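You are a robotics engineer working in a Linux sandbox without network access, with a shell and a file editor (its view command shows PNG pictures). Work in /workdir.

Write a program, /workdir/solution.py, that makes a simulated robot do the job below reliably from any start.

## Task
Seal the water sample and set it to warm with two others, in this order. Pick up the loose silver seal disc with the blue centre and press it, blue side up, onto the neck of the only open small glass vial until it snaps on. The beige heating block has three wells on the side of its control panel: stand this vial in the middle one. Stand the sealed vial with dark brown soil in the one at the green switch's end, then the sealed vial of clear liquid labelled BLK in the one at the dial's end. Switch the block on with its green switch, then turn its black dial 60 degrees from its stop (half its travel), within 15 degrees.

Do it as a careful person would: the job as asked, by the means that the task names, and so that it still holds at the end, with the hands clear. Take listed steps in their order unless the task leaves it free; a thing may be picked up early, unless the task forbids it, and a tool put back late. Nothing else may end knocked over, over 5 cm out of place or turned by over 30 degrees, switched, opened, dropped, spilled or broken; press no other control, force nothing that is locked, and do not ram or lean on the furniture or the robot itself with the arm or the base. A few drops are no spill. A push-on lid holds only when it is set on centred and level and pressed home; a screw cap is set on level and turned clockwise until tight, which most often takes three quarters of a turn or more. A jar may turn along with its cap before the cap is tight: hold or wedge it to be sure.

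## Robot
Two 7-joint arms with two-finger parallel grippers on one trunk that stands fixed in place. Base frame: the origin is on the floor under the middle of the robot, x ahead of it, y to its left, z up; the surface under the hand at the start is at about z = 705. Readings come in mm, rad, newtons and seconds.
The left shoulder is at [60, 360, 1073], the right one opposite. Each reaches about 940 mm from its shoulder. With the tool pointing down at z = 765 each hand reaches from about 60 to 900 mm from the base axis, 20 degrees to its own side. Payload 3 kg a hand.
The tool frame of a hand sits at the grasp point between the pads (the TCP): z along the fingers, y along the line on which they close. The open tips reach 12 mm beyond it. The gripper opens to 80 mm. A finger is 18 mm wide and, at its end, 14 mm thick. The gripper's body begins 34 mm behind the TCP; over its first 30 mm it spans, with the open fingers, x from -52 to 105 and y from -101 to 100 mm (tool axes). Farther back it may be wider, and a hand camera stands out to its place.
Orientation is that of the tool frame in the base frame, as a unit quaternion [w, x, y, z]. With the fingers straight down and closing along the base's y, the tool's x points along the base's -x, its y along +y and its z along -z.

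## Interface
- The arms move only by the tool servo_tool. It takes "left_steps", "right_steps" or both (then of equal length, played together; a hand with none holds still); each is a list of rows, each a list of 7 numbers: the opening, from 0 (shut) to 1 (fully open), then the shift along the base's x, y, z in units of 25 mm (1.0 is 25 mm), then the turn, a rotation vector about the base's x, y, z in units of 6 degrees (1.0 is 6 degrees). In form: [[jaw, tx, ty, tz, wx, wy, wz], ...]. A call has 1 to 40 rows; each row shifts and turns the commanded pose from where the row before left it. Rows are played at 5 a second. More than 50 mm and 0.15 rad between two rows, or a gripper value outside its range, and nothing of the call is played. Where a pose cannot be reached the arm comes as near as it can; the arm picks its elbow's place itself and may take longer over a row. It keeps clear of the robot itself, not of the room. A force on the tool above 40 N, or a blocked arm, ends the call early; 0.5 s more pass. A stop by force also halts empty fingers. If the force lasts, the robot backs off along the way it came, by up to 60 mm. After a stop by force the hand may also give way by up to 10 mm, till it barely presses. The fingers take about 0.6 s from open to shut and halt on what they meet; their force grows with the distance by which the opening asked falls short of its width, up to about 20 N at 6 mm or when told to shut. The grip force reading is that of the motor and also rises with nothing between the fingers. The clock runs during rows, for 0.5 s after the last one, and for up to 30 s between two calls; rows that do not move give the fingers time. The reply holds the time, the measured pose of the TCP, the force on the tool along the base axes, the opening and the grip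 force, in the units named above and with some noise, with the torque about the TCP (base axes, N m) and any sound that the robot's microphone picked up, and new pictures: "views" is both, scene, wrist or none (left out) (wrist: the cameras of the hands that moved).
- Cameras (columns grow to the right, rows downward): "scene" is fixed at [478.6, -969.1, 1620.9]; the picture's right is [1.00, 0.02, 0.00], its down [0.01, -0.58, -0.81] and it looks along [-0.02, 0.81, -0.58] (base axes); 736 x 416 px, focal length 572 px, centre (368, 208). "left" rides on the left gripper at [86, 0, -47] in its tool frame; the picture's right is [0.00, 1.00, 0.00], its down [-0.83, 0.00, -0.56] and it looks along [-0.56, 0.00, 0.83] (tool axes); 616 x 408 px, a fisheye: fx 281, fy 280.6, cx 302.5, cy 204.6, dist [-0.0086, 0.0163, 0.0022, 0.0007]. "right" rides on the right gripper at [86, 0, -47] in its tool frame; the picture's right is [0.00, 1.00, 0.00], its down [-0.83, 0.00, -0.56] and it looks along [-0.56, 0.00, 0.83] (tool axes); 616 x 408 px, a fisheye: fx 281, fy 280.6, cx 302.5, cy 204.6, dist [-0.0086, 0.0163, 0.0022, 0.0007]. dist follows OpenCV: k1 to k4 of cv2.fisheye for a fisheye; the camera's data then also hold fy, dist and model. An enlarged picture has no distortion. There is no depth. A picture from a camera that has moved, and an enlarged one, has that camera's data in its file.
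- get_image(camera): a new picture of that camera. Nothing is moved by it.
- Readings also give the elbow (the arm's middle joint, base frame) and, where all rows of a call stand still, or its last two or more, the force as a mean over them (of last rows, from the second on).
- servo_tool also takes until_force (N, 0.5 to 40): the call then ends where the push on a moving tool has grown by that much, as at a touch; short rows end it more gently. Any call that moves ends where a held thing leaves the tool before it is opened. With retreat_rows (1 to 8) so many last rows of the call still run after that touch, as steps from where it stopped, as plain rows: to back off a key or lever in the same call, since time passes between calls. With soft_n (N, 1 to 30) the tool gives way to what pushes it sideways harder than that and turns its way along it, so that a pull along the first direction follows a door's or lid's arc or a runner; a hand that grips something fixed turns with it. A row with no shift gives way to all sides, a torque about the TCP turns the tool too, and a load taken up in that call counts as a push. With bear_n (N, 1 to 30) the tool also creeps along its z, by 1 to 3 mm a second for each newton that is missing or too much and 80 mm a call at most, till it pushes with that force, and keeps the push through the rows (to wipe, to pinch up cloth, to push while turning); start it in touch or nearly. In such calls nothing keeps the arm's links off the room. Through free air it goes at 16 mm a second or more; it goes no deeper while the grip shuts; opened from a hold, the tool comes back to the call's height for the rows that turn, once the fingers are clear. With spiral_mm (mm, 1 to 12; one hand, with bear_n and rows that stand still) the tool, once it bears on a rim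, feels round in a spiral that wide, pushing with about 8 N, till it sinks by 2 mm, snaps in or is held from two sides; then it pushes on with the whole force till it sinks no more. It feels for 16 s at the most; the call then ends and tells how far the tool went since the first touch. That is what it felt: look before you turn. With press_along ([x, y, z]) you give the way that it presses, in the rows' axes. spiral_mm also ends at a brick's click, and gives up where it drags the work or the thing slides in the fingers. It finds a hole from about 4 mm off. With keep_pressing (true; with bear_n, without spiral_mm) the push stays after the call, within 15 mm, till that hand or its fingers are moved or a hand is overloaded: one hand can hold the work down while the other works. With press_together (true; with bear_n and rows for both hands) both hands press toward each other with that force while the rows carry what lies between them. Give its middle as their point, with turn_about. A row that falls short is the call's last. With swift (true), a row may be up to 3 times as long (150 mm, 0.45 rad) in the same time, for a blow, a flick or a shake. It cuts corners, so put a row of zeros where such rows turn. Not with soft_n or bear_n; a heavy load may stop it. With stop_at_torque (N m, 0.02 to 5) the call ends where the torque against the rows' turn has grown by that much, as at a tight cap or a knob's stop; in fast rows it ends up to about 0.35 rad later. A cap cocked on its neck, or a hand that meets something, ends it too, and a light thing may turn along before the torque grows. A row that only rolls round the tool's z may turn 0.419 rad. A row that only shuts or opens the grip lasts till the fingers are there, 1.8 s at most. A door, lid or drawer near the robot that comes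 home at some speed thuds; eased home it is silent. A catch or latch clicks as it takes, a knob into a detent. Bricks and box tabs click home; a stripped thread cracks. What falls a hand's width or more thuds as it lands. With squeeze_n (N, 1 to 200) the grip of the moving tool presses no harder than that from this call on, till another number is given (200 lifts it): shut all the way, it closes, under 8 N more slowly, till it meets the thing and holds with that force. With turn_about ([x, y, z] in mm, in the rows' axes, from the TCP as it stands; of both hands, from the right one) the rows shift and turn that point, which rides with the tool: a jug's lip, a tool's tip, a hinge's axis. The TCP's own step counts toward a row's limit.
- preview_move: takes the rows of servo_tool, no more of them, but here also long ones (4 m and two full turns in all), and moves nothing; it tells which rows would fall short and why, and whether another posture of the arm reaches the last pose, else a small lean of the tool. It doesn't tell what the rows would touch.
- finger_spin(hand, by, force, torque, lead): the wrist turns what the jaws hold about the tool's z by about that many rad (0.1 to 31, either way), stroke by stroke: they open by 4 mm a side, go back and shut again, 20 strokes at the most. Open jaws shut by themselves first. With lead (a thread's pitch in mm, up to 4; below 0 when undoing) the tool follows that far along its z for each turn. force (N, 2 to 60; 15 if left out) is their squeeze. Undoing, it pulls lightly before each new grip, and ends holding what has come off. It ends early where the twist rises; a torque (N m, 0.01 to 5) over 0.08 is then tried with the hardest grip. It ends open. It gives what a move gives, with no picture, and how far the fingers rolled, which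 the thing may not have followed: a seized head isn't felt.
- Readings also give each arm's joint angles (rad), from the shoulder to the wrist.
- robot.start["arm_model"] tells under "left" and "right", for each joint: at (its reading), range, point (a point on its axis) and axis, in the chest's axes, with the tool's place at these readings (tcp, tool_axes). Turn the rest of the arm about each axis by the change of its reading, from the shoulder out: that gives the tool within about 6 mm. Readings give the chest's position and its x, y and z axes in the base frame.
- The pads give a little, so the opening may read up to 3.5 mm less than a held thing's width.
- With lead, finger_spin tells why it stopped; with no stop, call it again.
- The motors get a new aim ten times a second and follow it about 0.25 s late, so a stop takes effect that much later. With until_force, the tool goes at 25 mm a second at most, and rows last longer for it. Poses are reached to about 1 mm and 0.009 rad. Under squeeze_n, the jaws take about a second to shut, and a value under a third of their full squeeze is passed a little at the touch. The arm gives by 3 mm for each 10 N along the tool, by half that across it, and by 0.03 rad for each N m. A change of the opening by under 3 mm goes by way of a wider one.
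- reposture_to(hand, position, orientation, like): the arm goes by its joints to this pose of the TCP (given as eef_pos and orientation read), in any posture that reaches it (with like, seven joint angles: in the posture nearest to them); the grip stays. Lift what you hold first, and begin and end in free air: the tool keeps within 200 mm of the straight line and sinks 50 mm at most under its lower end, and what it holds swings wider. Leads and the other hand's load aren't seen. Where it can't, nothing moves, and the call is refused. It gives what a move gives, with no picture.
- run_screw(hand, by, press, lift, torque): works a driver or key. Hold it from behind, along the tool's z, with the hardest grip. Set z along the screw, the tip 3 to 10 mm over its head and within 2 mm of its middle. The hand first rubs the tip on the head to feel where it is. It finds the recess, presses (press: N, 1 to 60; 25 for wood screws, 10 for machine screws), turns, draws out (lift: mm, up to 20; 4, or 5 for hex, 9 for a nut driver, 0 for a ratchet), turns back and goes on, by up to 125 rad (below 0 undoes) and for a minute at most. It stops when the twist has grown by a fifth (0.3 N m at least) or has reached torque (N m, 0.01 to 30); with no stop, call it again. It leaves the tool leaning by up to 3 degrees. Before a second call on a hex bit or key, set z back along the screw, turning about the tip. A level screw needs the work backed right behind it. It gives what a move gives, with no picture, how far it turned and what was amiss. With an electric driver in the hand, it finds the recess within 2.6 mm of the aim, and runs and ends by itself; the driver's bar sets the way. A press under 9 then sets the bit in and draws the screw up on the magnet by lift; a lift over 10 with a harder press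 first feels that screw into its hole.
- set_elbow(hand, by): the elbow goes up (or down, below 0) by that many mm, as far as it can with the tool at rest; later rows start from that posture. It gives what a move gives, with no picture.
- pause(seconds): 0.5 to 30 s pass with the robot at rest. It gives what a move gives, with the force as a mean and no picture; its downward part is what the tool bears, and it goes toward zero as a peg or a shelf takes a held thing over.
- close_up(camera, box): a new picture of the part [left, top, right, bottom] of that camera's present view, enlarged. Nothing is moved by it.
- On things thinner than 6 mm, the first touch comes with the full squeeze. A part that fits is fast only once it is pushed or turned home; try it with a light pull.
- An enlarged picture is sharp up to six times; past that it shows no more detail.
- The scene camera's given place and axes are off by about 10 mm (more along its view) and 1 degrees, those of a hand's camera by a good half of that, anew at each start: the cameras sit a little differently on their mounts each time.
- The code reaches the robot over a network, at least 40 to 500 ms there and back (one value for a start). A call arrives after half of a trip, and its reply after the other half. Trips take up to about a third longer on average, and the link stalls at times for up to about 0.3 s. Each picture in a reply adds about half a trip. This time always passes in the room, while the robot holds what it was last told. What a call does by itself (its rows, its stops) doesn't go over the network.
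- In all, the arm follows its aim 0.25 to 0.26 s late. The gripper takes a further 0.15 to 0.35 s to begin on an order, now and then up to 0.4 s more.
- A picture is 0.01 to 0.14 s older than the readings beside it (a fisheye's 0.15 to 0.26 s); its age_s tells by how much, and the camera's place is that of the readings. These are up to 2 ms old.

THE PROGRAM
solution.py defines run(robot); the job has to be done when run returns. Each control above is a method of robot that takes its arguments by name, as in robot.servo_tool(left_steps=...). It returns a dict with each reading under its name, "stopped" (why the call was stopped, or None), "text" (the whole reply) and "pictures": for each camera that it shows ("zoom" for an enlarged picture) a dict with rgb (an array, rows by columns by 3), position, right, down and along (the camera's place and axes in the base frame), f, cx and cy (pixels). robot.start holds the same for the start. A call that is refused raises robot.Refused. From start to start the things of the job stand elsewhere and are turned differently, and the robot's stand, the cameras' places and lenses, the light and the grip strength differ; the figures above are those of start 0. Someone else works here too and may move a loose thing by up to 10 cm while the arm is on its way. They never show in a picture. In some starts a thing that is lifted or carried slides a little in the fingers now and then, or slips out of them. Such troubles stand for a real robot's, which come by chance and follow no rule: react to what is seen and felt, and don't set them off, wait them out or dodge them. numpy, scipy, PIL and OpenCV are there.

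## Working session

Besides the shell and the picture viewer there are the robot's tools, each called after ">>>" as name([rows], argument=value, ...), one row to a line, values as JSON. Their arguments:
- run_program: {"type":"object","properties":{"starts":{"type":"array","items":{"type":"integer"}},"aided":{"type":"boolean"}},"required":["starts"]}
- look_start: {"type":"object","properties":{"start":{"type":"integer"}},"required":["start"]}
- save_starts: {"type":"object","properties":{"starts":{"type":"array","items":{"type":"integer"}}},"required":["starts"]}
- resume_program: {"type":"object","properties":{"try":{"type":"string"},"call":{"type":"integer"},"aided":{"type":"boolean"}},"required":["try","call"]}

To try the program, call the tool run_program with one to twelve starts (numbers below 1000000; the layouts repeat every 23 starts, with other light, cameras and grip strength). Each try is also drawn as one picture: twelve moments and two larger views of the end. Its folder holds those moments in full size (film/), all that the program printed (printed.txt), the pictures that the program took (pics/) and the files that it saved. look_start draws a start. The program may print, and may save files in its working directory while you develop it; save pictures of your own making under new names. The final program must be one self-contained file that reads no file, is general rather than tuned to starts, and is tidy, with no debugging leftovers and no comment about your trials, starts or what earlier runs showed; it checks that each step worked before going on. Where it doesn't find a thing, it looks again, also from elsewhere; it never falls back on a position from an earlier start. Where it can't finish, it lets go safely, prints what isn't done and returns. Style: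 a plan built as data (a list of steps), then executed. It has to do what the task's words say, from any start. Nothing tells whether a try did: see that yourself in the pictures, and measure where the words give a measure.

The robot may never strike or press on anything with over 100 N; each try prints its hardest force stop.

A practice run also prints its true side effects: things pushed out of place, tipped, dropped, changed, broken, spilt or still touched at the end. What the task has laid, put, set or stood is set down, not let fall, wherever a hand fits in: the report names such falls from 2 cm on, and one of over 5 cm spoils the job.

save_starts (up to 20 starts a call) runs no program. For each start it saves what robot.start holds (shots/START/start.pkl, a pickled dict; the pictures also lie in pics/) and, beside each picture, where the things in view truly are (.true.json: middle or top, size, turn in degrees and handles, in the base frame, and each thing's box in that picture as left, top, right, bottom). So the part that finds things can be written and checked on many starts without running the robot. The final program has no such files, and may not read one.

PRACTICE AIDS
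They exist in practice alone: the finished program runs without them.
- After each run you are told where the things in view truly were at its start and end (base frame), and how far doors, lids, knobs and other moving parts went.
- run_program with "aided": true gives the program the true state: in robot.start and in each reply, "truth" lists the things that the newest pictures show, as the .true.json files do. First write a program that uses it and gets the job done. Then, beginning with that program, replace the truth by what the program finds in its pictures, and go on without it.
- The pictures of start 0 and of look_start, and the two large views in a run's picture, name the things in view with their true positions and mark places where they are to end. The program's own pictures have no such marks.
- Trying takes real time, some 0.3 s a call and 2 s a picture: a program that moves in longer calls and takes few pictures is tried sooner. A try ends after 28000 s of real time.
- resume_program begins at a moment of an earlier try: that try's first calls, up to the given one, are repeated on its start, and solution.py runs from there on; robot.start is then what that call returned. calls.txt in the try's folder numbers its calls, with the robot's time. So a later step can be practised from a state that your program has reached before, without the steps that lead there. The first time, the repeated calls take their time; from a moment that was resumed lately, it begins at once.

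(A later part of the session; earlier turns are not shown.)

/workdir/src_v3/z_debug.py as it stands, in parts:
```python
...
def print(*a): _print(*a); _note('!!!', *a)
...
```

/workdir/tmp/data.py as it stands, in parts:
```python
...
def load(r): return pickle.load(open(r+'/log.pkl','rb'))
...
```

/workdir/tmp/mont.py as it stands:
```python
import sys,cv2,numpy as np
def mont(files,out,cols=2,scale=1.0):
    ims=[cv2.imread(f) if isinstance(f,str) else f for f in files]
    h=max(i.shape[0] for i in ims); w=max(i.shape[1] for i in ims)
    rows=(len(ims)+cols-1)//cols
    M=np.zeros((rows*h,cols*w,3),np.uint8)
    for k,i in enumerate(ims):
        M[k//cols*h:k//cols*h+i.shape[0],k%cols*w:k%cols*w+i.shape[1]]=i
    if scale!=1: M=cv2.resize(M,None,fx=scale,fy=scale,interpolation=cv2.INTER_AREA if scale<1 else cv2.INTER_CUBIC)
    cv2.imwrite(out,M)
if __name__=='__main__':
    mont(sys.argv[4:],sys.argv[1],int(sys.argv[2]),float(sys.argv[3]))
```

View /workdir/tmp/a.png

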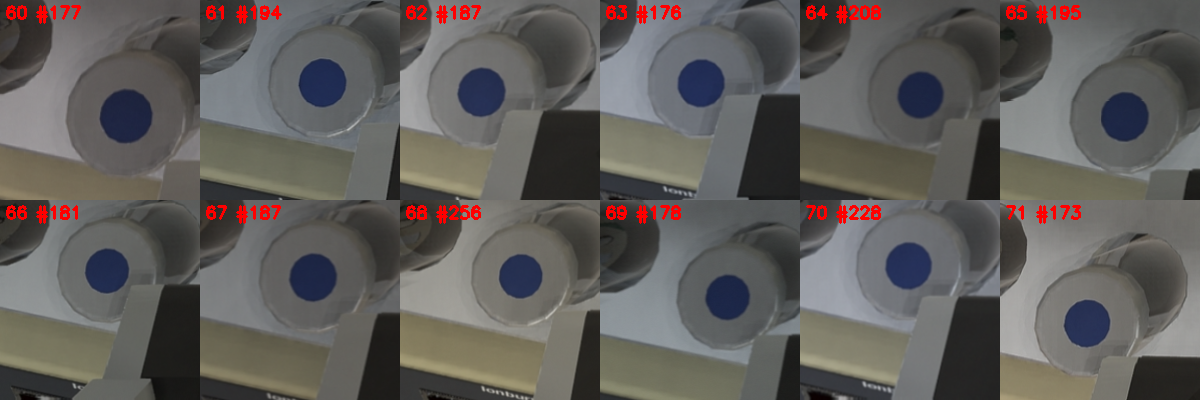

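```bash
cd /workdir && python3 - <<'E'
import glob,json,numpy as np
for d in ['runs/051_start68','runs/051_start70','runs/050_start64']:
    L=[l.split() for l in open(d+'/calls.txt') if l[0].isdigit()]
    s=''.join({'servo_tool':'.','reposture_to':'r','get_image':'I','close_up':'Z'}[l[3]] for l in L)
    print(d[-2:],s)
    print(' '.join('%s:%d,%d,%d'%(j.split('/')[-1][:3],*json.load(open(j))['position']) for j in sorted(glob.glob(d+'/pics/*_zoom.json'))[9:-3]))
E
```

```text
68 ..r.I.I.Irr.I.I.I.Irr.Z.rrrr.I.I.I.Z..ZZ....Z...Z.ZZ.......Z...Z......I.I.I.Z.Z...Z..Zrr..ZZ.ZZ....Z...Z.....Z...Z.......Z.rrrrr.I.I.I.Z.Z..Z..Z..ZZrr.ZZ......Z...Z.........Z.........Z..........Z.rrr.I.I.Irr.Z.Z.Z..Z..ZZ.ZZ...Z...........Z...IZ.......I...Z.............Z.rrr.
079:459,5,862 095:404,5,957 097:403,7,907 102:404,5,858 105:403,4,982 111:704,163,1003 112:704,163,1003 115:813,160,999 116:813,160,999 121:814,160,985 126:814,159,986 132:815,161,986 137:812,160,985 146:794,159,1000 162:402,175,956 164:402,172,907 168:401,174,858 171:401,172,983 174:702,205,1004 175:702,205,1004 180:813,196,1002 181:813,196,1002 189:813,197,985 193:815,196,985 204:814,197,985 214:812,198,985 226:792,199,1000 242:503,260,955 244:502,258,908 246:503,259,857 249:503,259,983 253:702,119,1005 254:702,119,1005 256:813,124,999 257:813,124,999 261:812,124,985 274:795,119,998
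70 ..r.I.I.Irr.I.I.I.I.Z..I.I.I.Z..ZZ..Z...Z.ZZ......Z...Z......I.I.I.Z.Z.Z..Z..ZZ.ZZ.Z.........Z.rrrr.I.I.I.Z.Z..Z..Z..ZZ.ZZ.........Z.........Z.........Z...Z.......Z.rrrrr.I.I.Irrr.Z.Z..Z..Z..ZZ.ZZ......Z...IZ...........I...Z.............Z.rrr.
070:510,-42,864 086:453,-45,957 089:452,-46,907 091:452,-45,858 095:452,-44,984 098:754,114,1005 099:754,114,1005 102:865,109,1002 103:865,109,1002 105:863,109,1003 116:844,109,1002 132:454,123,957 134:452,125,907 137:453,124,858 141:453,124,983 144:754,155,1003 145:754,155,1003 147:865,145,1000 148:865,145,1000 159:864,146,986 170:866,146,985 181:865,147,986 185:864,147,986 194:844,149,1000 213:565,163,957 215:565,160,906 218:564,162,857 222:564,163,984 225:755,71,1006 226:754,71,1006 228:865,75,999 229:864,75,999 237:847,70,999
64 ..r.I.I.Irr.I.I.I.I.Z..I.I.I.Z..ZZ......Z...Z.ZZ...Z...Z......I.I.I.Z.Z...Z..Z..ZZ.ZZ.Z.....Z.rrrrr.I.I.Irrr.Z.Z....Z..Z..ZZ.Z.ZZ...Z............Z.rrr.I.I.I.Z.Z...Z..Z..ZZrrr.ZZ.......Z...IZ........I...Z.................Z.rrrr.
070:561,-40,862 086:504,-44,955 089:505,-43,907 093:504,-44,857 097:502,-43,981 101:806,116,1004 102:805,116,1004 104:915,109,1001 105:915,109,1001 107:917,109,1000 115:899,108,1000 135:502,125,954 137:505,127,907 142:504,125,856 146:504,125,982 149:807,159,1006 150:807,159,1006 152:808,159,1005 155:916,145,997 156:916,145,997 160:916,144,984 175:900,149,993 188:580,211,952 190:580,210,906 194:580,211,858 198:581,210,982 201:807,72,1005 202:807,72,1005 208:915,76,1000 209:915,76,1000 218:896,73,999
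```

>>> run_program(starts=[72,73,74,75,76,77])

```text
start 72: the program ran to its end; ended at 316 s after 235 calls; force stops 0; side effects: none; picture: runs/052_start72/film.png
truly, at the start (base frame, mm): uncrimped water vial middle [380.0, -20.0, 742.0], turned -90.0 degrees; middle front block well top [781.0, 160.0, 791.0], turned -90.0 degrees; uncrimped soil vial middle [380.0, 150.0, 742.0], turned -90.0 degrees; left front block well top [781.0, 202.0, 791.0], turned -90.0 degrees; blank headspace vial middle [425.0, 277.0, 743.0], turned -160.0 degrees; right front block well top [781.0, 118.0, 791.0], turned -90.0 degrees; heating block switch middle [694.0, 232.0, 747.0], turned to -7.0 degrees (shut -7.0, open 7.0); block temperature dial middle [692.0, 100.0, 752.0], turned to 0.0 degrees (shut 0.0, open 120.0); crimper lever middle [811.0, -128.0, 1029.0], turned to -0.0 degrees (shut 0.0, open 60.0); crimper jaw middle [760.0, -100.0, 838.0], slid to -0.0 (shut 0.0, open 27.0); yellow tube cap middle [534.0, 324.0, 803.0], turned -84.0 degrees; solvent beaker middle [530.0, -180.0, 741.0], turned -90.0 degrees; headspace vial middle [568.0, -12.0, 747.0], turned -107.0 degrees; headspace vial middle [568.0, 24.0, 747.0], turned -94.0 degrees; crimped oil vial middle [532.0, 60.0, 747.0], turned -104.0 degrees; orange-capped sample tube middle [534.0, 292.0, 759.0], turned -100.0 degrees
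truly, at the end (base frame, mm): uncrimped water vial middle [781.0, 161.0, 828.0], turned -140.0 degrees; middle front block well top [781.0, 160.0, 791.0], turned -90.0 degrees; uncrimped soil vial middle [782.0, 203.0, 828.0], turned -150.0 degrees; left front block well top [781.0, 202.0, 791.0], turned -90.0 degrees; blank headspace vial middle [782.0, 116.0, 829.0], turned 162.0 degrees; right front block well top [781.0, 118.0, 791.0], turned -90.0 degrees; heating block switch middle [695.0, 232.0, 747.0], turned to 7.0 degrees (shut -7.0, open 7.0); block temperature dial middle [692.0, 100.0, 752.0], turned to 60.3 degrees (shut 0.0, open 120.0); headspace vial middle [568.0, 132.0, 747.0], turned -105.0 degrees; crimped oil vial middle [532.0, 60.0, 747.0], turned -104.0 degrees; headspace vial middle [568.0, 96.0, 747.0], turned -68.0 degrees; yellow tube cap middle [534.0, 324.0, 803.0], turned -84.0 degrees; headspace vial middle [568.0, 24.0, 747.0], turned -94.0 degrees; orange-capped sample tube middle [534.0, 292.0, 759.0], turned -100.0 degrees; headspace rack middle [550.0, 60.0, 722.0], turned -90.0 degrees; empty tube middle [566.0, 292.0, 759.0], turned -96.0 degrees
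truly, parts that move: heating block switch turns from -7 (shut) to 7 (open) degrees: -7 at the start, -7 to 7 on the way, 7 at the end; block temperature dial turns from 0 (shut) to 120 (open) degrees: 0 at the start, 0 to 60.3 on the way, 60.3 at the end; crimper lever turns from 0 (shut) to 60 (open) degrees: -0 at the start, -0 to -0 on the way, -0 at the end; crimper jaw slides from 0 (shut) to 27 (open) mm: -0 at the start, -0 to -0 on the way, -0 at the end
switch the block on: the display has not lit up

start 73: the program ran to its end; ended at 306 s after 215 calls; force stops 0; side effects: none; picture: runs/052_start73/film.png
truly, at the start (base frame, mm): uncrimped water vial middle [480.0, -120.0, 742.0], turned -90.0 degrees; middle front block well top [881.0, 60.0, 791.0], turned -90.0 degrees; uncrimped soil vial middle [480.0, 50.0, 742.0], turned -90.0 degrees; left front block well top [881.0, 102.0, 791.0], turned -90.0 degrees; blank headspace vial middle [430.0, 168.0, 743.0], turned 90.0 degrees; right front block well top [881.0, 18.0, 791.0], turned -90.0 degrees; heating block switch middle [794.0, 132.0, 747.0], turned to -7.0 degrees (shut -7.0, open 7.0); block temperature dial middle [792.0, 0.0, 752.0], turned to 0.0 degrees (shut 0.0, open 120.0); crimper lever middle [911.0, -228.0, 1029.0], turned to -0.0 degrees (shut 0.0, open 60.0); yellow tube cap middle [634.0, 224.0, 803.0], turned -84.0 degrees; crimper jaw middle [860.0, -200.0, 838.0], slid to -0.0 (shut 0.0, open 27.0); blue-capped sample tube middle [634.0, 288.0, 759.0], turned -108.0 degrees; red-capped sample tube middle [634.0, 320.0, 759.0], turned -108.0 degrees; green-capped sample tube middle [634.0, 256.0, 759.0], turned -71.0 degrees; dispenser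 plunger middle [920.0, -430.0, 1007.0], slid to -0.0 (shut 0.0, open 28.0); empty tube middle [666.0, 288.0, 759.0], turned -100.0 degrees
truly, at the end (base frame, mm): uncrimped water vial middle [880.0, 60.0, 828.0], turned -140.0 degrees; middle front block well top [881.0, 60.0, 791.0], turned -90.0 degrees; uncrimped soil vial middle [882.0, 103.0, 828.0], turned -150.0 degrees; left front block well top [881.0, 102.0, 791.0], turned -90.0 degrees; blank headspace vial middle [881.0, 19.0, 829.0], turned 52.0 degrees; right front block well top [881.0, 18.0, 791.0], turned -90.0 degrees; heating block switch middle [795.0, 132.0, 747.0], turned to 7.0 degrees (shut -7.0, open 7.0); block temperature dial middle [792.0, 0.0, 752.0], turned to 60.4 degrees (shut 0.0, open 120.0); yellow tube cap middle [634.0, 224.0, 803.0], turned -84.0 degrees; orange-capped sample tube middle [634.0, 192.0, 759.0], turned -100.0 degrees; yellow-capped sample tube middle [634.0, 224.0, 757.0], turned -84.0 degrees; empty tube middle [666.0, 192.0, 759.0], turned -96.0 degrees; green-capped sample tube middle [634.0, 256.0, 759.0], turned -71.0 degrees; empty tube middle [666.0, 224.0, 759.0], turned -76.0 degrees; blue-capped sample tube middle [634.0, 288.0, 759.0], turned -108.0 degrees; headspace vial middle [668.0, 32.0, 747.0], turned -105.0 degrees
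truly, parts that move: heating block switch turns from -7 (shut) to 7 (open) degrees: -7 at the start, -7 to 7 on the way, 7 at the end; block temperature dial turns from 0 (shut) to 120 (open) degrees: 0 at the start, 0 to 60.4 on the way, 60.4 at the end; crimper lever turns from 0 (shut) to 60 (open) degrees: -0 at the start, -0 to -0 on the way, -0 at the end; crimper jaw slides from 0 (shut) to 27 (open) mm: -0 at the start, -0 to -0 on the way, -0 at the end; dispenser plunger slides from 0 (shut) to 28 (open) mm: -0 at the start, -0 to -0 on the way, -0 at the end

start 74: the program ran to its end; ended at 301 s after 206 calls; force stops 0; side effects: none; picture: runs/052_start74/film.png
truly, at the start (base frame, mm): uncrimped water vial middle [480.0, -120.0, 742.0], turned -90.0 degrees; middle front block well top [881.0, 60.0, 791.0], turned -90.0 degrees; uncrimped soil vial middle [480.0, 50.0, 742.0], turned -90.0 degrees; left front block well top [881.0, 102.0, 791.0], turned -90.0 degrees; blank headspace vial middle [496.0, 277.0, 743.0], turned 31.0 degrees; right front block well top [881.0, 18.0, 791.0], turned -90.0 degrees; heating block switch middle [794.0, 132.0, 747.0], turned to -7.0 degrees (shut -7.0, open 7.0); block temperature dial middle [792.0, 0.0, 752.0], turned to 0.0 degrees (shut 0.0, open 120.0); yellow tube cap middle [634.0, 224.0, 803.0], turned -84.0 degrees; green-capped sample tube middle [634.0, 256.0, 759.0], turned -71.0 degrees; blue-capped sample tube middle [634.0, 288.0, 759.0], turned -108.0 degrees; red-capped sample tube middle [634.0, 320.0, 759.0], turned -108.0 degrees; yellow-capped sample tube middle [634.0, 224.0, 757.0], turned -84.0 degrees; empty tube middle [666.0, 288.0, 759.0], turned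 -100.0 degrees; orange-capped sample tube middle [634.0, 192.0, 759.0], turned -100.0 degrees; empty tube middle [666.0, 224.0, 759.0], turned -76.0 degrees
truly, at the end (base frame, mm): uncrimped water vial middle [880.0, 60.0, 828.0], turned -136.0 degrees; middle front block well top [881.0, 60.0, 791.0], turned -90.0 degrees; uncrimped soil vial middle [881.0, 102.0, 828.0], turned -147.0 degrees; left front block well top [881.0, 102.0, 791.0], turned -90.0 degrees; blank headspace vial middle [881.0, 19.0, 829.0], turned -3.0 degrees; right front block well top [881.0, 18.0, 791.0], turned -90.0 degrees; heating block switch middle [795.0, 132.0, 747.0], turned to 7.0 degrees (shut -7.0, open 7.0); block temperature dial middle [792.0, 0.0, 752.0], turned to 60.2 degrees (shut 0.0, open 120.0); yellow tube cap middle [634.0, 224.0, 803.0], turned -84.0 degrees; orange-capped sample tube middle [634.0, 192.0, 759.0], turned -100.0 degrees; yellow-capped sample tube middle [634.0, 224.0, 757.0], turned -84.0 degrees; empty tube middle [666.0, 192.0, 759.0], turned -96.0 degrees; green-capped sample tube middle [634.0, 256.0, 759.0], turned -71.0 degrees; empty tube middle [666.0, 224.0, 759.0], turned -76.0 degrees; blue-capped sample tube middle [634.0, 288.0, 759.0], turned -108.0 degrees; headspace vial middle [668.0, 32.0, 747.0], turned -105.0 degrees
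truly, parts that move: heating block switch turns from -7 (shut) to 7 (open) degrees: -7 at the start, -7 to 7 on the way, 7 at the end; block temperature dial turns from 0 (shut) to 120 (open) degrees: 0 at the start, 0 to 60.2 on the way, 60.2 at the end; crimper jaw slides from 0 (shut) to 27 (open) mm: -0 at the start, -0 to -0 on the way, -0 at the end

start 75: the program ran to its end; ended at 302 s after 201 calls; force stops 0; side effects: none; picture: runs/052_start75/film.png
truly, at the start (base frame, mm): uncrimped water vial middle [480.0, -120.0, 742.0], turned -90.0 degrees; middle front block well top [881.0, 60.0, 791.0], turned -90.0 degrees; uncrimped soil vial middle [480.0, 50.0, 742.0], turned -90.0 degrees; left front block well top [881.0, 102.0, 791.0], turned -90.0 degrees; blank headspace vial middle [420.0, 209.0, 743.0], turned -142.0 degrees; right front block well top [881.0, 18.0, 791.0], turned -90.0 degrees; heating block switch middle [794.0, 132.0, 747.0], turned to -7.0 degrees (shut -7.0, open 7.0); block temperature dial middle [792.0, 0.0, 752.0], turned to 0.0 degrees (shut 0.0, open 120.0); yellow tube cap middle [634.0, 224.0, 803.0], turned -84.0 degrees; crimper lever middle [911.0, -228.0, 1029.0], turned to -0.0 degrees (shut 0.0, open 60.0); blue-capped sample tube middle [634.0, 288.0, 759.0], turned -108.0 degrees; green-capped sample tube middle [634.0, 256.0, 759.0], turned -71.0 degrees; empty tube middle [666.0, 288.0, 759.0], turned -100.0 degrees; red-capped sample tube middle [634.0, 320.0, 759.0], turned -108.0 degrees; empty tube middle [666.0, 320.0, 759.0], turned -87.0 degrees; empty tube middle [666.0, 224.0, 759.0], turned -76.0 degrees
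truly, at the end (base frame, mm): uncrimped water vial middle [880.0, 61.0, 828.0], turned -135.0 degrees; middle front block well top [881.0, 60.0, 791.0], turned -90.0 degrees; uncrimped soil vial middle [882.0, 102.0, 828.0], turned -150.0 degrees; left front block well top [881.0, 102.0, 791.0], turned -90.0 degrees; blank headspace vial middle [880.0, 19.0, 829.0], turned 179.0 degrees; right front block well top [881.0, 18.0, 791.0], turned -90.0 degrees; heating block switch middle [795.0, 132.0, 747.0], turned to 7.0 degrees (shut -7.0, open 7.0); block temperature dial middle [792.0, 0.0, 752.0], turned to 60.4 degrees (shut 0.0, open 120.0); yellow tube cap middle [634.0, 224.0, 803.0], turned -84.0 degrees; orange-capped sample tube middle [634.0, 192.0, 759.0], turned -100.0 degrees; yellow-capped sample tube middle [634.0, 224.0, 757.0], turned -84.0 degrees; empty tube middle [666.0, 192.0, 759.0], turned -96.0 degrees; green-capped sample tube middle [634.0, 256.0, 759.0], turned -71.0 degrees; empty tube middle [666.0, 224.0, 759.0], turned -76.0 degrees; blue-capped sample tube middle [634.0, 288.0, 759.0], turned -108.0 degrees; headspace vial middle [668.0, 32.0, 747.0], turned -105.0 degrees
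truly, parts that move: heating block switch turns from -7 (shut) to 7 (open) degrees: -7 at the start, -7 to 7 on the way, 7 at the end; block temperature dial turns from 0 (shut) to 120 (open) degrees: 0 at the start, 0 to 60.4 on the way, 60.4 at the end; crimper lever turns from 0 (shut) to 60 (open) degrees: -0 at the start, -0 to -0 on the way, -0 at the end; crimper jaw slides from 0 (shut) to 27 (open) mm: -0 at the start, -0 to -0 on the way, -0 at the end

start 76: the program ran to its end; ended at 321 s after 206 calls; force stops 0; side effects: none; picture: runs/052_start76/film.png
truly, at the start (base frame, mm): uncrimped water vial middle [430.0, -70.0, 742.0], turned -90.0 degrees; middle front block well top [831.0, 110.0, 791.0], turned -90.0 degrees; uncrimped soil vial middle [430.0, 100.0, 742.0], turned -90.0 degrees; left front block well top [831.0, 152.0, 791.0], turned -90.0 degrees; blank headspace vial middle [321.0, 149.0, 743.0], turned 6.0 degrees; right front block well top [831.0, 68.0, 791.0], turned -90.0 degrees; heating block switch middle [744.0, 182.0, 747.0], turned to -7.0 degrees (shut -7.0, open 7.0); block temperature dial middle [742.0, 50.0, 752.0], turned to 0.0 degrees (shut 0.0, open 120.0); crimper lever middle [861.0, -178.0, 1029.0], turned to -0.0 degrees (shut 0.0, open 60.0); yellow tube cap middle [584.0, 274.0, 803.0], turned -84.0 degrees; crimper jaw middle [810.0, -150.0, 838.0], slid to -0.0 (shut 0.0, open 27.0); dispenser plunger middle [870.0, -380.0, 1007.0], slid to -0.0 (shut 0.0, open 28.0); green-capped sample tube middle [584.0, 306.0, 759.0], turned -71.0 degrees; blue-capped sample tube middle [584.0, 338.0, 759.0], turned -108.0 degrees; yellow-capped sample tube middle [584.0, 274.0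, 757.0], turned -84.0 degrees; orange-capped sample tube middle [584.0, 242.0, 759.0], turned -100.0 degrees
truly, at the end (base frame, mm): uncrimped water vial middle [830.0, 111.0, 828.0], turned -136.0 degrees; middle front block well top [831.0, 110.0, 791.0], turned -90.0 degrees; uncrimped soil vial middle [830.0, 153.0, 828.0], turned -171.0 degrees; left front block well top [831.0, 152.0, 791.0], turned -90.0 degrees; blank headspace vial middle [832.0, 69.0, 829.0], turned -102.0 degrees; right front block well top [831.0, 68.0, 791.0], turned -90.0 degrees; heating block switch middle [745.0, 182.0, 747.0], turned to 7.0 degrees (shut -7.0, open 7.0); block temperature dial middle [742.0, 50.0, 752.0], turned to 60.3 degrees (shut 0.0, open 120.0); yellow tube cap middle [584.0, 274.0, 803.0], turned -84.0 degrees; orange-capped sample tube middle [584.0, 242.0, 759.0], turned -100.0 degrees; headspace vial middle [618.0, 82.0, 747.0], turned -105.0 degrees; empty tube middle [616.0, 242.0, 759.0], turned -96.0 degrees; crimped oil vial middle [582.0, 10.0, 747.0], turned -104.0 degrees; headspace vial middle [618.0, 46.0, 747.0], turned -68.0 degrees; yellow-capped sample tube middle [584.0, 274.0, 757.0], turned -84.0 degrees; empty tube middle [616.0, 274.0, 759.0], turned -76.0 degrees
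truly, parts that move: heating block switch turns from -7 (shut) to 7 (open) degrees: -7 at the start, -7 to 7 on the way, 7 at the end; block temperature dial turns from 0 (shut) to 120 (open) degrees: 0 at the start, 0 to 60.3 on the way, 60.3 at the end; crimper lever turns from 0 (shut) to 60 (open) degrees: -0 at the start, -0 to -0 on the way, -0 at the end; crimper jaw slides from 0 (shut) to 27 (open) mm: -0 at the start, -0 to -0 on the way, -0 at the end; dispenser plunger slides from 0 (shut) to 28 (open) mm: -0 at the start, -0 to -0 on the way, -0 at the end

start 77: the program ran to its end; ended at 314 s after 208 calls; force stops 0; side effects: none; picture: runs/052_start77/film.png
truly, at the start (base frame, mm): uncrimped water vial middle [430.0, -70.0, 742.0], turned -90.0 degrees; middle front block well top [831.0, 110.0, 791.0], turned -90.0 degrees; uncrimped soil vial middle [430.0, 100.0, 742.0], turned -90.0 degrees; left front block well top [831.0, 152.0, 791.0], turned -90.0 degrees; blank headspace vial middle [336.0, 184.0, 743.0], turned 110.0 degrees; right front block well top [831.0, 68.0, 791.0], turned -90.0 degrees; heating block switch middle [744.0, 182.0, 747.0], turned to -7.0 degrees (shut -7.0, open 7.0); block temperature dial middle [742.0, 50.0, 752.0], turned to 0.0 degrees (shut 0.0, open 120.0); yellow tube cap middle [584.0, 274.0, 803.0], turned -84.0 degrees; headspace vial middle [618.0, -62.0, 747.0], turned -107.0 degrees; crimper lever middle [861.0, -178.0, 1029.0], turned to -0.0 degrees (shut 0.0, open 60.0); solvent beaker middle [580.0, -230.0, 741.0], turned -90.0 degrees; headspace vial middle [618.0, -26.0, 747.0], turned -94.0 degrees; crimped oil vial middle [582.0, 10.0, 747.0], turned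 -104.0 degrees; crimper jaw middle [810.0, -150.0, 838.0], slid to -0.0 (shut 0.0, open 27.0); orange-capped sample tube middle [584.0, 242.0, 759.0], turned -100.0 degrees
truly, at the end (base frame, mm): uncrimped water vial middle [830.0, 111.0, 828.0], turned -135.0 degrees; middle front block well top [831.0, 110.0, 791.0], turned -90.0 degrees; uncrimped soil vial middle [831.0, 152.0, 828.0], turned -160.0 degrees; left front block well top [831.0, 152.0, 791.0], turned -90.0 degrees; blank headspace vial middle [830.0, 69.0, 829.0], turned 33.0 degrees; right front block well top [831.0, 68.0, 791.0], turned -90.0 degrees; heating block switch middle [745.0, 182.0, 747.0], turned to 7.0 degrees (shut -7.0, open 7.0); block temperature dial middle [742.0, 50.0, 752.0], turned to 60.4 degrees (shut 0.0, open 120.0); yellow tube cap middle [584.0, 274.0, 803.0], turned -84.0 degrees; orange-capped sample tube middle [584.0, 242.0, 759.0], turned -100.0 degrees; headspace vial middle [618.0, 82.0, 747.0], turned -105.0 degrees; empty tube middle [616.0, 242.0, 759.0], turned -96.0 degrees; crimped oil vial middle [582.0, 10.0, 747.0], turned -104.0 degrees; headspace vial middle [618.0, 46.0, 747.0], turned -68.0 degrees; yellow-capped sample tube middle [584.0, 274.0, 757.0], turned -84.0 degrees; empty tube middle [616.0, 274.0, 759.0], turned -76.0 degrees
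truly, parts that move: heating block switch turns from -7 (shut) to 7 (open) degrees: -7 at the start, -7 to 7 on the way, 7 at the end; block temperature dial turns from 0 (shut) to 120 (open) degrees: 0 at the start, 0 to 60.4 on the way, 60.4 at the end; crimper lever turns from 0 (shut) to 60 (open) degrees: -0 at the start, -0 to -0 on the way, -0 at the end; crimper jaw slides from 0 (shut) to 27 (open) mm: -0 at the start, -0 to -0 on the way, -0 at the end
```

```bash
cd /workdir && md5sum solution.py
```

```text
825e579be5831d9e34fab14708a60174  solution.py
```

>>> run_program(starts=[78,79,80,81,82])

```text
start 78: the program ran to its end; ended at 362 s after 230 calls; force stops 0; side effects: none; picture: runs/053_start78/film.png
truly, at the start (base frame, mm): uncrimped water vial middle [430.0, -120.0, 742.0], turned -90.0 degrees; middle front block well top [831.0, 60.0, 791.0], turned -90.0 degrees; uncrimped soil vial middle [430.0, 50.0, 742.0], turned -90.0 degrees; left front block well top [831.0, 102.0, 791.0], turned -90.0 degrees; blank headspace vial middle [394.0, 85.0, 743.0], turned -95.0 degrees; right front block well top [831.0, 18.0, 791.0], turned -90.0 degrees; heating block switch middle [744.0, 132.0, 747.0], turned to -7.0 degrees (shut -7.0, open 7.0); block temperature dial middle [742.0, 0.0, 752.0], turned to 0.0 degrees (shut 0.0, open 120.0); yellow tube cap middle [584.0, 224.0, 803.0], turned -84.0 degrees; orange-capped sample tube middle [584.0, 192.0, 759.0], turned -100.0 degrees; yellow-capped sample tube middle [584.0, 224.0, 757.0], turned -84.0 degrees; empty tube middle [616.0, 192.0, 759.0], turned -96.0 degrees; green-capped sample tube middle [584.0, 256.0, 759.0], turned -71.0 degrees; empty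 tube middle [616.0, 224.0, 759.0], turned -76.0 degrees; blue-capped sample tube middle [584.0, 288.0, 759.0], turned -108.0 degrees; empty tube middle [616.0, 288.0, 759.0], turned -100.0 degrees
truly, at the end (base frame, mm): uncrimped water vial middle [830.0, 61.0, 828.0], turned -139.0 degrees; middle front block well top [831.0, 60.0, 791.0], turned -90.0 degrees; uncrimped soil vial middle [831.0, 102.0, 828.0], turned 129.0 degrees; left front block well top [831.0, 102.0, 791.0], turned -90.0 degrees; blank headspace vial middle [832.0, 19.0, 829.0], turned -133.0 degrees; right front block well top [831.0, 18.0, 791.0], turned -90.0 degrees; heating block switch middle [745.0, 132.0, 747.0], turned to 7.0 degrees (shut -7.0, open 7.0); block temperature dial middle [742.0, 0.0, 752.0], turned to 60.4 degrees (shut 0.0, open 120.0); yellow tube cap middle [584.0, 224.0, 803.0], turned -84.0 degrees; orange-capped sample tube middle [584.0, 192.0, 759.0], turned -100.0 degrees; yellow-capped sample tube middle [584.0, 224.0, 757.0], turned -84.0 degrees; empty tube middle [616.0, 192.0, 759.0], turned -96.0 degrees; green-capped sample tube middle [584.0, 256.0, 759.0], turned -71.0 degrees; empty tube middle [616.0, 224.0, 759.0], turned -76.0 degrees; headspace vial middle [618.0, 32.0, 747.0], turned -105.0 degrees; blue-capped sample tube middle [584.0, 288.0, 759.0], turned -108.0 degrees
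truly, parts that move: heating block switch turns from -7 (shut) to 7 (open) degrees: -7 at the start, -7 to 7 on the way, 7 at the end; block temperature dial turns from 0 (shut) to 120 (open) degrees: 0 at the start, 0 to 60.4 on the way, 60.4 at the end; crimper jaw slides from 0 (shut) to 27 (open) mm: -0 at the start, -0 to -0 on the way, -0 at the end

start 79: the program ran to its end; ended at 339 s after 209 calls; force stops 1, the hardest at 40 N; side effects: none; picture: runs/053_start79/film.png
truly, at the start (base frame, mm): uncrimped water vial middle [430.0, -120.0, 742.0], turned -90.0 degrees; middle front block well top [831.0, 60.0, 791.0], turned -90.0 degrees; uncrimped soil vial middle [430.0, 50.0, 742.0], turned -90.0 degrees; left front block well top [831.0, 102.0, 791.0], turned -90.0 degrees; blank headspace vial middle [328.0, 158.0, 743.0], turned -112.0 degrees; right front block well top [831.0, 18.0, 791.0], turned -90.0 degrees; heating block switch middle [744.0, 132.0, 747.0], turned to -7.0 degrees (shut -7.0, open 7.0); block temperature dial middle [742.0, 0.0, 752.0], turned to 0.0 degrees (shut 0.0, open 120.0); yellow tube cap middle [584.0, 224.0, 803.0], turned -84.0 degrees; crimper lever middle [861.0, -228.0, 1029.0], turned to -0.0 degrees (shut 0.0, open 60.0); crimper jaw middle [810.0, -200.0, 838.0], slid to -0.0 (shut 0.0, open 27.0); empty tube middle [616.0, 224.0, 759.0], turned -76.0 degrees; green-capped sample tube middle [584.0, 256.0, 759.0], turned -71.0 degrees; empty tube middle [616.0, 192.0, 759.0], turned -96.0 degrees; orange-capped sample tube middle [584.0, 192.0, 759.0], turned -100.0 degrees; empty tube middle [616.0, 288.0, 759.0], turned -100.0 degrees
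truly, at the end (base frame, mm): uncrimped water vial middle [831.0, 59.0, 828.0], turned -139.0 degrees; middle front block well top [831.0, 60.0, 791.0], turned -90.0 degrees; uncrimped soil vial middle [831.0, 102.0, 828.0], turned -146.0 degrees; left front block well top [831.0, 102.0, 791.0], turned -90.0 degrees; blank headspace vial middle [832.0, 18.0, 829.0], turned 153.0 degrees; right front block well top [831.0, 18.0, 791.0], turned -90.0 degrees; heating block switch middle [745.0, 132.0, 747.0], turned to 7.0 degrees (shut -7.0, open 7.0); block temperature dial middle [742.0, 0.0, 752.0], turned to 60.3 degrees (shut 0.0, open 120.0); yellow tube cap middle [584.0, 224.0, 803.0], turned -84.0 degrees; orange-capped sample tube middle [584.0, 192.0, 759.0], turned -100.0 degrees; yellow-capped sample tube middle [584.0, 224.0, 757.0], turned -84.0 degrees; empty tube middle [616.0, 192.0, 759.0], turned -96.0 degrees; green-capped sample tube middle [584.0, 256.0, 759.0], turned -71.0 degrees; empty tube middle [616.0, 224.0, 759.0], turned -76.0 degrees; headspace vial middle [618.0, 32.0, 747.0], turned -105.0 degrees; blue-capped sample tube middle [584.0, 288.0, 759.0], turned -108.0 degrees
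truly, parts that move: heating block switch turns from -7 (shut) to 7 (open) degrees: -7 at the start, -7 to 7 on the way, 7 at the end; block temperature dial turns from 0 (shut) to 120 (open) degrees: 0 at the start, 0 to 60.3 on the way, 60.3 at the end; crimper lever turns from 0 (shut) to 60 (open) degrees: -0 at the start, -0 to -0 on the way, -0 at the end; crimper jaw slides from 0 (shut) to 27 (open) mm: -0 at the start, -0 to -0 on the way, -0 at the end

start 80: the program ran to its end; ended at 318 s after 217 calls; force stops 0; side effects: none; picture: runs/053_start80/film.png
truly, at the start (base frame, mm): uncrimped water vial middle [430.0, -70.0, 742.0], turned -90.0 degrees; middle front block well top [831.0, 110.0, 791.0], turned -90.0 degrees; uncrimped soil vial middle [430.0, 100.0, 742.0], turned -90.0 degrees; left front block well top [831.0, 152.0, 791.0], turned -90.0 degrees; blank headspace vial middle [498.0, 173.0, 743.0], turned 144.0 degrees; right front block well top [831.0, 68.0, 791.0], turned -90.0 degrees; heating block switch middle [744.0, 182.0, 747.0], turned to -7.0 degrees (shut -7.0, open 7.0); block temperature dial middle [742.0, 50.0, 752.0], turned to 0.0 degrees (shut 0.0, open 120.0); crimper lever middle [861.0, -178.0, 1029.0], turned to -0.0 degrees (shut 0.0, open 60.0); yellow tube cap middle [584.0, 274.0, 803.0], turned -84.0 degrees; crimper jaw middle [810.0, -150.0, 838.0], slid to -0.0 (shut 0.0, open 27.0); solvent beaker middle [580.0, -230.0, 741.0], turned -90.0 degrees; green-capped sample tube middle [584.0, 306.0, 759.0], turned -71.0 degrees; blue-capped sample tube middle [584.0, 338.0, 759.0], turned -108.0 degrees; dispenser plunger middle [870.0, -380.0, 1007.0], slid to -0.0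 (shut 0.0, open 28.0); red-capped sample tube middle [584.0, 370.0, 759.0], turned -108.0 degrees
truly, at the end (base frame, mm): uncrimped water vial middle [829.0, 111.0, 828.0], turned -136.0 degrees; middle front block well top [831.0, 110.0, 791.0], turned -90.0 degrees; uncrimped soil vial middle [831.0, 151.0, 828.0], turned -145.0 degrees; left front block well top [831.0, 152.0, 791.0], turned -90.0 degrees; blank headspace vial middle [831.0, 68.0, 829.0], turned 126.0 degrees; right front block well top [831.0, 68.0, 791.0], turned -90.0 degrees; heating block switch middle [745.0, 182.0, 747.0], turned to 7.0 degrees (shut -7.0, open 7.0); block temperature dial middle [742.0, 50.0, 752.0], turned to 60.3 degrees (shut 0.0, open 120.0); yellow tube cap middle [584.0, 274.0, 803.0], turned -84.0 degrees; orange-capped sample tube middle [584.0, 242.0, 759.0], turned -100.0 degrees; headspace vial middle [618.0, 82.0, 747.0], turned -105.0 degrees; empty tube middle [616.0, 242.0, 759.0], turned -96.0 degrees; crimped oil vial middle [582.0, 10.0, 747.0], turned -104.0 degrees; headspace vial middle [618.0, 46.0, 747.0], turned -68.0 degrees; yellow-capped sample tube middle [584.0, 274.0, 757.0], turned -84.0 degrees; empty tube middle [616.0, 274.0, 759.0], turned -76.0 degrees
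truly, parts that move: heating block switch turns from -7 (shut) to 7 (open) degrees: -7 at the start, -7 to 7 on the way, 7 at the end; block temperature dial turns from 0 (shut) to 120 (open) degrees: 0 at the start, 0 to 60.3 on the way, 60.3 at the end; crimper lever turns from 0 (shut) to 60 (open) degrees: -0 at the start, -0 to -0 on the way, -0 at the end; crimper jaw slides from 0 (shut) to 27 (open) mm: -0 at the start, -0 to -0 on the way, -0 at the end; dispenser plunger slides from 0 (shut) to 28 (open) mm: -0 at the start, -0 to -0 on the way, -0 at the end

start 81: the program ran to its end; ended at 294 s after 214 calls; force stops 0; side effects: none; picture: runs/053_start81/film.png
truly, at the start (base frame, mm): uncrimped water vial middle [480.0, -120.0, 742.0], turned -90.0 degrees; middle front block well top [881.0, 60.0, 791.0], turned -90.0 degrees; uncrimped soil vial middle [480.0, 50.0, 742.0], turned -90.0 degrees; left front block well top [881.0, 102.0, 791.0], turned -90.0 degrees; blank headspace vial middle [444.0, 264.0, 743.0], turned -122.0 degrees; right front block well top [881.0, 18.0, 791.0], turned -90.0 degrees; heating block switch middle [794.0, 132.0, 747.0], turned to -7.0 degrees (shut -7.0, open 7.0); block temperature dial middle [792.0, 0.0, 752.0], turned to 0.0 degrees (shut 0.0, open 120.0); yellow tube cap middle [634.0, 224.0, 803.0], turned -84.0 degrees; solvent beaker middle [630.0, -280.0, 741.0], turned -90.0 degrees; crimper lever middle [911.0, -228.0, 1029.0], turned to -0.0 degrees (shut 0.0, open 60.0); green-capped sample tube middle [634.0, 256.0, 759.0], turned -71.0 degrees; blue-capped sample tube middle [634.0, 288.0, 759.0], turned -108.0 degrees; red-capped sample tube middle [634.0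, 320.0, 759.0], turned -108.0 degrees; yellow-capped sample tube middle [634.0, 224.0, 757.0], turned -84.0 degrees; orange-capped sample tube middle [634.0, 192.0, 759.0], turned -100.0 degrees
truly, at the end (base frame, mm): uncrimped water vial middle [880.0, 61.0, 828.0], turned -135.0 degrees; middle front block well top [881.0, 60.0, 791.0], turned -90.0 degrees; uncrimped soil vial middle [881.0, 102.0, 828.0], turned -149.0 degrees; left front block well top [881.0, 102.0, 791.0], turned -90.0 degrees; blank headspace vial middle [880.0, 18.0, 829.0], turned -158.0 degrees; right front block well top [881.0, 18.0, 791.0], turned -90.0 degrees; heating block switch middle [795.0, 132.0, 747.0], turned to 7.0 degrees (shut -7.0, open 7.0); block temperature dial middle [792.0, 0.0, 752.0], turned to 60.6 degrees (shut 0.0, open 120.0); yellow tube cap middle [634.0, 224.0, 803.0], turned -84.0 degrees; orange-capped sample tube middle [634.0, 192.0, 759.0], turned -100.0 degrees; yellow-capped sample tube middle [634.0, 224.0, 757.0], turned -84.0 degrees; empty tube middle [666.0, 192.0, 759.0], turned -96.0 degrees; green-capped sample tube middle [634.0, 256.0, 759.0], turned -71.0 degrees; empty tube middle [666.0, 224.0, 759.0], turned -76.0 degrees; blue-capped sample tube middle [634.0, 288.0, 759.0], turned -108.0 degrees; headspace vial middle [668.0, 32.0, 747.0], turned -105.0 degrees
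truly, parts that move: heating block switch turns from -7 (shut) to 7 (open) degrees: -7 at the start, -7 to 7 on the way, 7 at the end; block temperature dial turns from 0 (shut) to 120 (open) degrees: 0 at the start, 0 to 60.6 on the way, 60.6 at the end; crimper lever turns from 0 (shut) to 60 (open) degrees: -0 at the start, -0 to -0 on the way, -0 at the end; crimper jaw slides from 0 (shut) to 27 (open) mm: -0 at the start, -0 to -0 on the way, -0 at the end

start 82: the program ran to its end; ended at 307 s after 218 calls; force stops 0; side effects: none; picture: runs/053_start82/film.png
truly, at the start (base frame, mm): uncrimped water vial middle [480.0, -70.0, 742.0], turned -90.0 degrees; middle front block well top [881.0, 110.0, 791.0], turned -90.0 degrees; uncrimped soil vial middle [480.0, 100.0, 742.0], turned -90.0 degrees; left front block well top [881.0, 152.0, 791.0], turned -90.0 degrees; blank headspace vial middle [463.0, 274.0, 743.0], turned 158.0 degrees; right front block well top [881.0, 68.0, 791.0], turned -90.0 degrees; heating block switch middle [794.0, 182.0, 747.0], turned to -7.0 degrees (shut -7.0, open 7.0); block temperature dial middle [792.0, 50.0, 752.0], turned to 0.0 degrees (shut 0.0, open 120.0); yellow tube cap middle [634.0, 274.0, 803.0], turned -84.0 degrees; green-capped sample tube middle [634.0, 306.0, 759.0], turned -71.0 degrees; blue-capped sample tube middle [634.0, 338.0, 759.0], turned -108.0 degrees; yellow-capped sample tube middle [634.0, 274.0, 757.0], turned -84.0 degrees; red-capped sample tube middle [634.0, 370.0, 759.0], turned -108.0 degrees; orange-capped sample tube middle [634.0, 242.0, 759.0], turned -100.0 degrees; empty tube middle [666.0, 338.0, 759.0], turned -100.0 degrees; empty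 tube middle [666.0, 274.0, 759.0], turned -76.0 degrees
truly, at the end (base frame, mm): uncrimped water vial middle [881.0, 110.0, 828.0], turned -141.0 degrees; middle front block well top [881.0, 110.0, 791.0], turned -90.0 degrees; uncrimped soil vial middle [882.0, 153.0, 828.0], turned -150.0 degrees; left front block well top [881.0, 152.0, 791.0], turned -90.0 degrees; blank headspace vial middle [880.0, 69.0, 829.0], turned 119.0 degrees; right front block well top [881.0, 68.0, 791.0], turned -90.0 degrees; heating block switch middle [795.0, 182.0, 747.0], turned to 7.0 degrees (shut -7.0, open 7.0); block temperature dial middle [792.0, 50.0, 752.0], turned to 60.3 degrees (shut 0.0, open 120.0); yellow tube cap middle [634.0, 274.0, 803.0], turned -84.0 degrees; orange-capped sample tube middle [634.0, 242.0, 759.0], turned -100.0 degrees; crimped oil vial middle [632.0, 10.0, 747.0], turned -104.0 degrees; headspace vial middle [668.0, 82.0, 747.0], turned -105.0 degrees; yellow-capped sample tube middle [634.0, 274.0, 757.0], turned -84.0 degrees; empty tube middle [666.0, 242.0, 759.0], turned -96.0 degrees; headspace vial middle [668.0, 46.0, 747.0], turned -68.0 degrees; green-capped sample tube middle [634.0, 306.0, 759.0], turned -71.0 degrees
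truly, parts that move: heating block switch turns from -7 (shut) to 7 (open) degrees: -7 at the start, -7 to 7 on the way, 7 at the end; block temperature dial turns from 0 (shut) to 120 (open) degrees: 0 at the start, 0 to 60.3 on the way, 60.3 at the end; crimper jaw slides from 0 (shut) to 27 (open) mm: -0 at the start, -0 to -0 on the way, -0 at the end
```

```bash
cd /workdir && md5sum solution.py runs/053_start82/solution.py && grep -H . runs/05[0-3]_*/printed.txt; python3 - <<'E'
import glob,json,numpy as np,cv2,sys,re
sys.path.insert(0,'tmp')
from mont import mont
W={72:(781,160),73:(881,60),74:(881,60),75:(881,60),76:(831,110),77:(831,110),78:(831,60),79:(831,60),80:(831,110),81:(881,60),82:(881,110)}
ims=[]
for d in sorted(glob.glob('runs/05[23]_start*')):
    top=np.array([*W[int(d[-2:])],867.])
    for j in sorted(glob.glob(d+'/pics/*_zoom.json'))[::-1]:
        c=json.load(open(j)); im=cv2.imread(j[:-5]+'.png'); p=np.array([c['right'],c['down'],c['along']])@(top-c['position'])
        if p[2]<20: continue
        u,v=p[:2]/p[2]*c['f']+(c['cx'],c['cy']); r=int(19*c['f']/p[2])
        if r*.6<u<im.shape[1]-r*.6 and r*.6<v<im.shape[0]-r*.6:
            im=cv2.resize(cv2.getRectSubPix(im,(2*r,2*r),(u,v)),(160,160),interpolation=cv2.INTER_AREA)
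            cv2.putText(im,d[-2:],(5,18),0,0.55,(0,0,255),2); ims.append(im); break
mont(ims,'tmp/a.png',6,1.0)
E
```

```text
825e579be5831d9e34fab14708a60174  solution.py
825e579be5831d9e34fab14708a60174  runs/053_start82/solution.py
runs/052_start72/printed.txt:switch the block on: the display has not lit up
```

View /workdir/tmp/a.png

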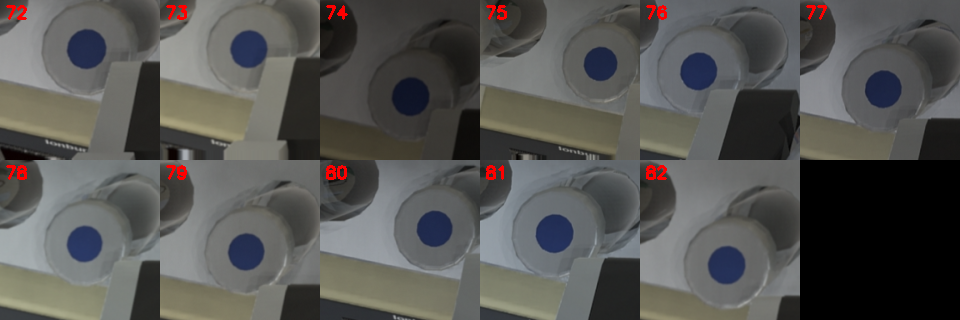

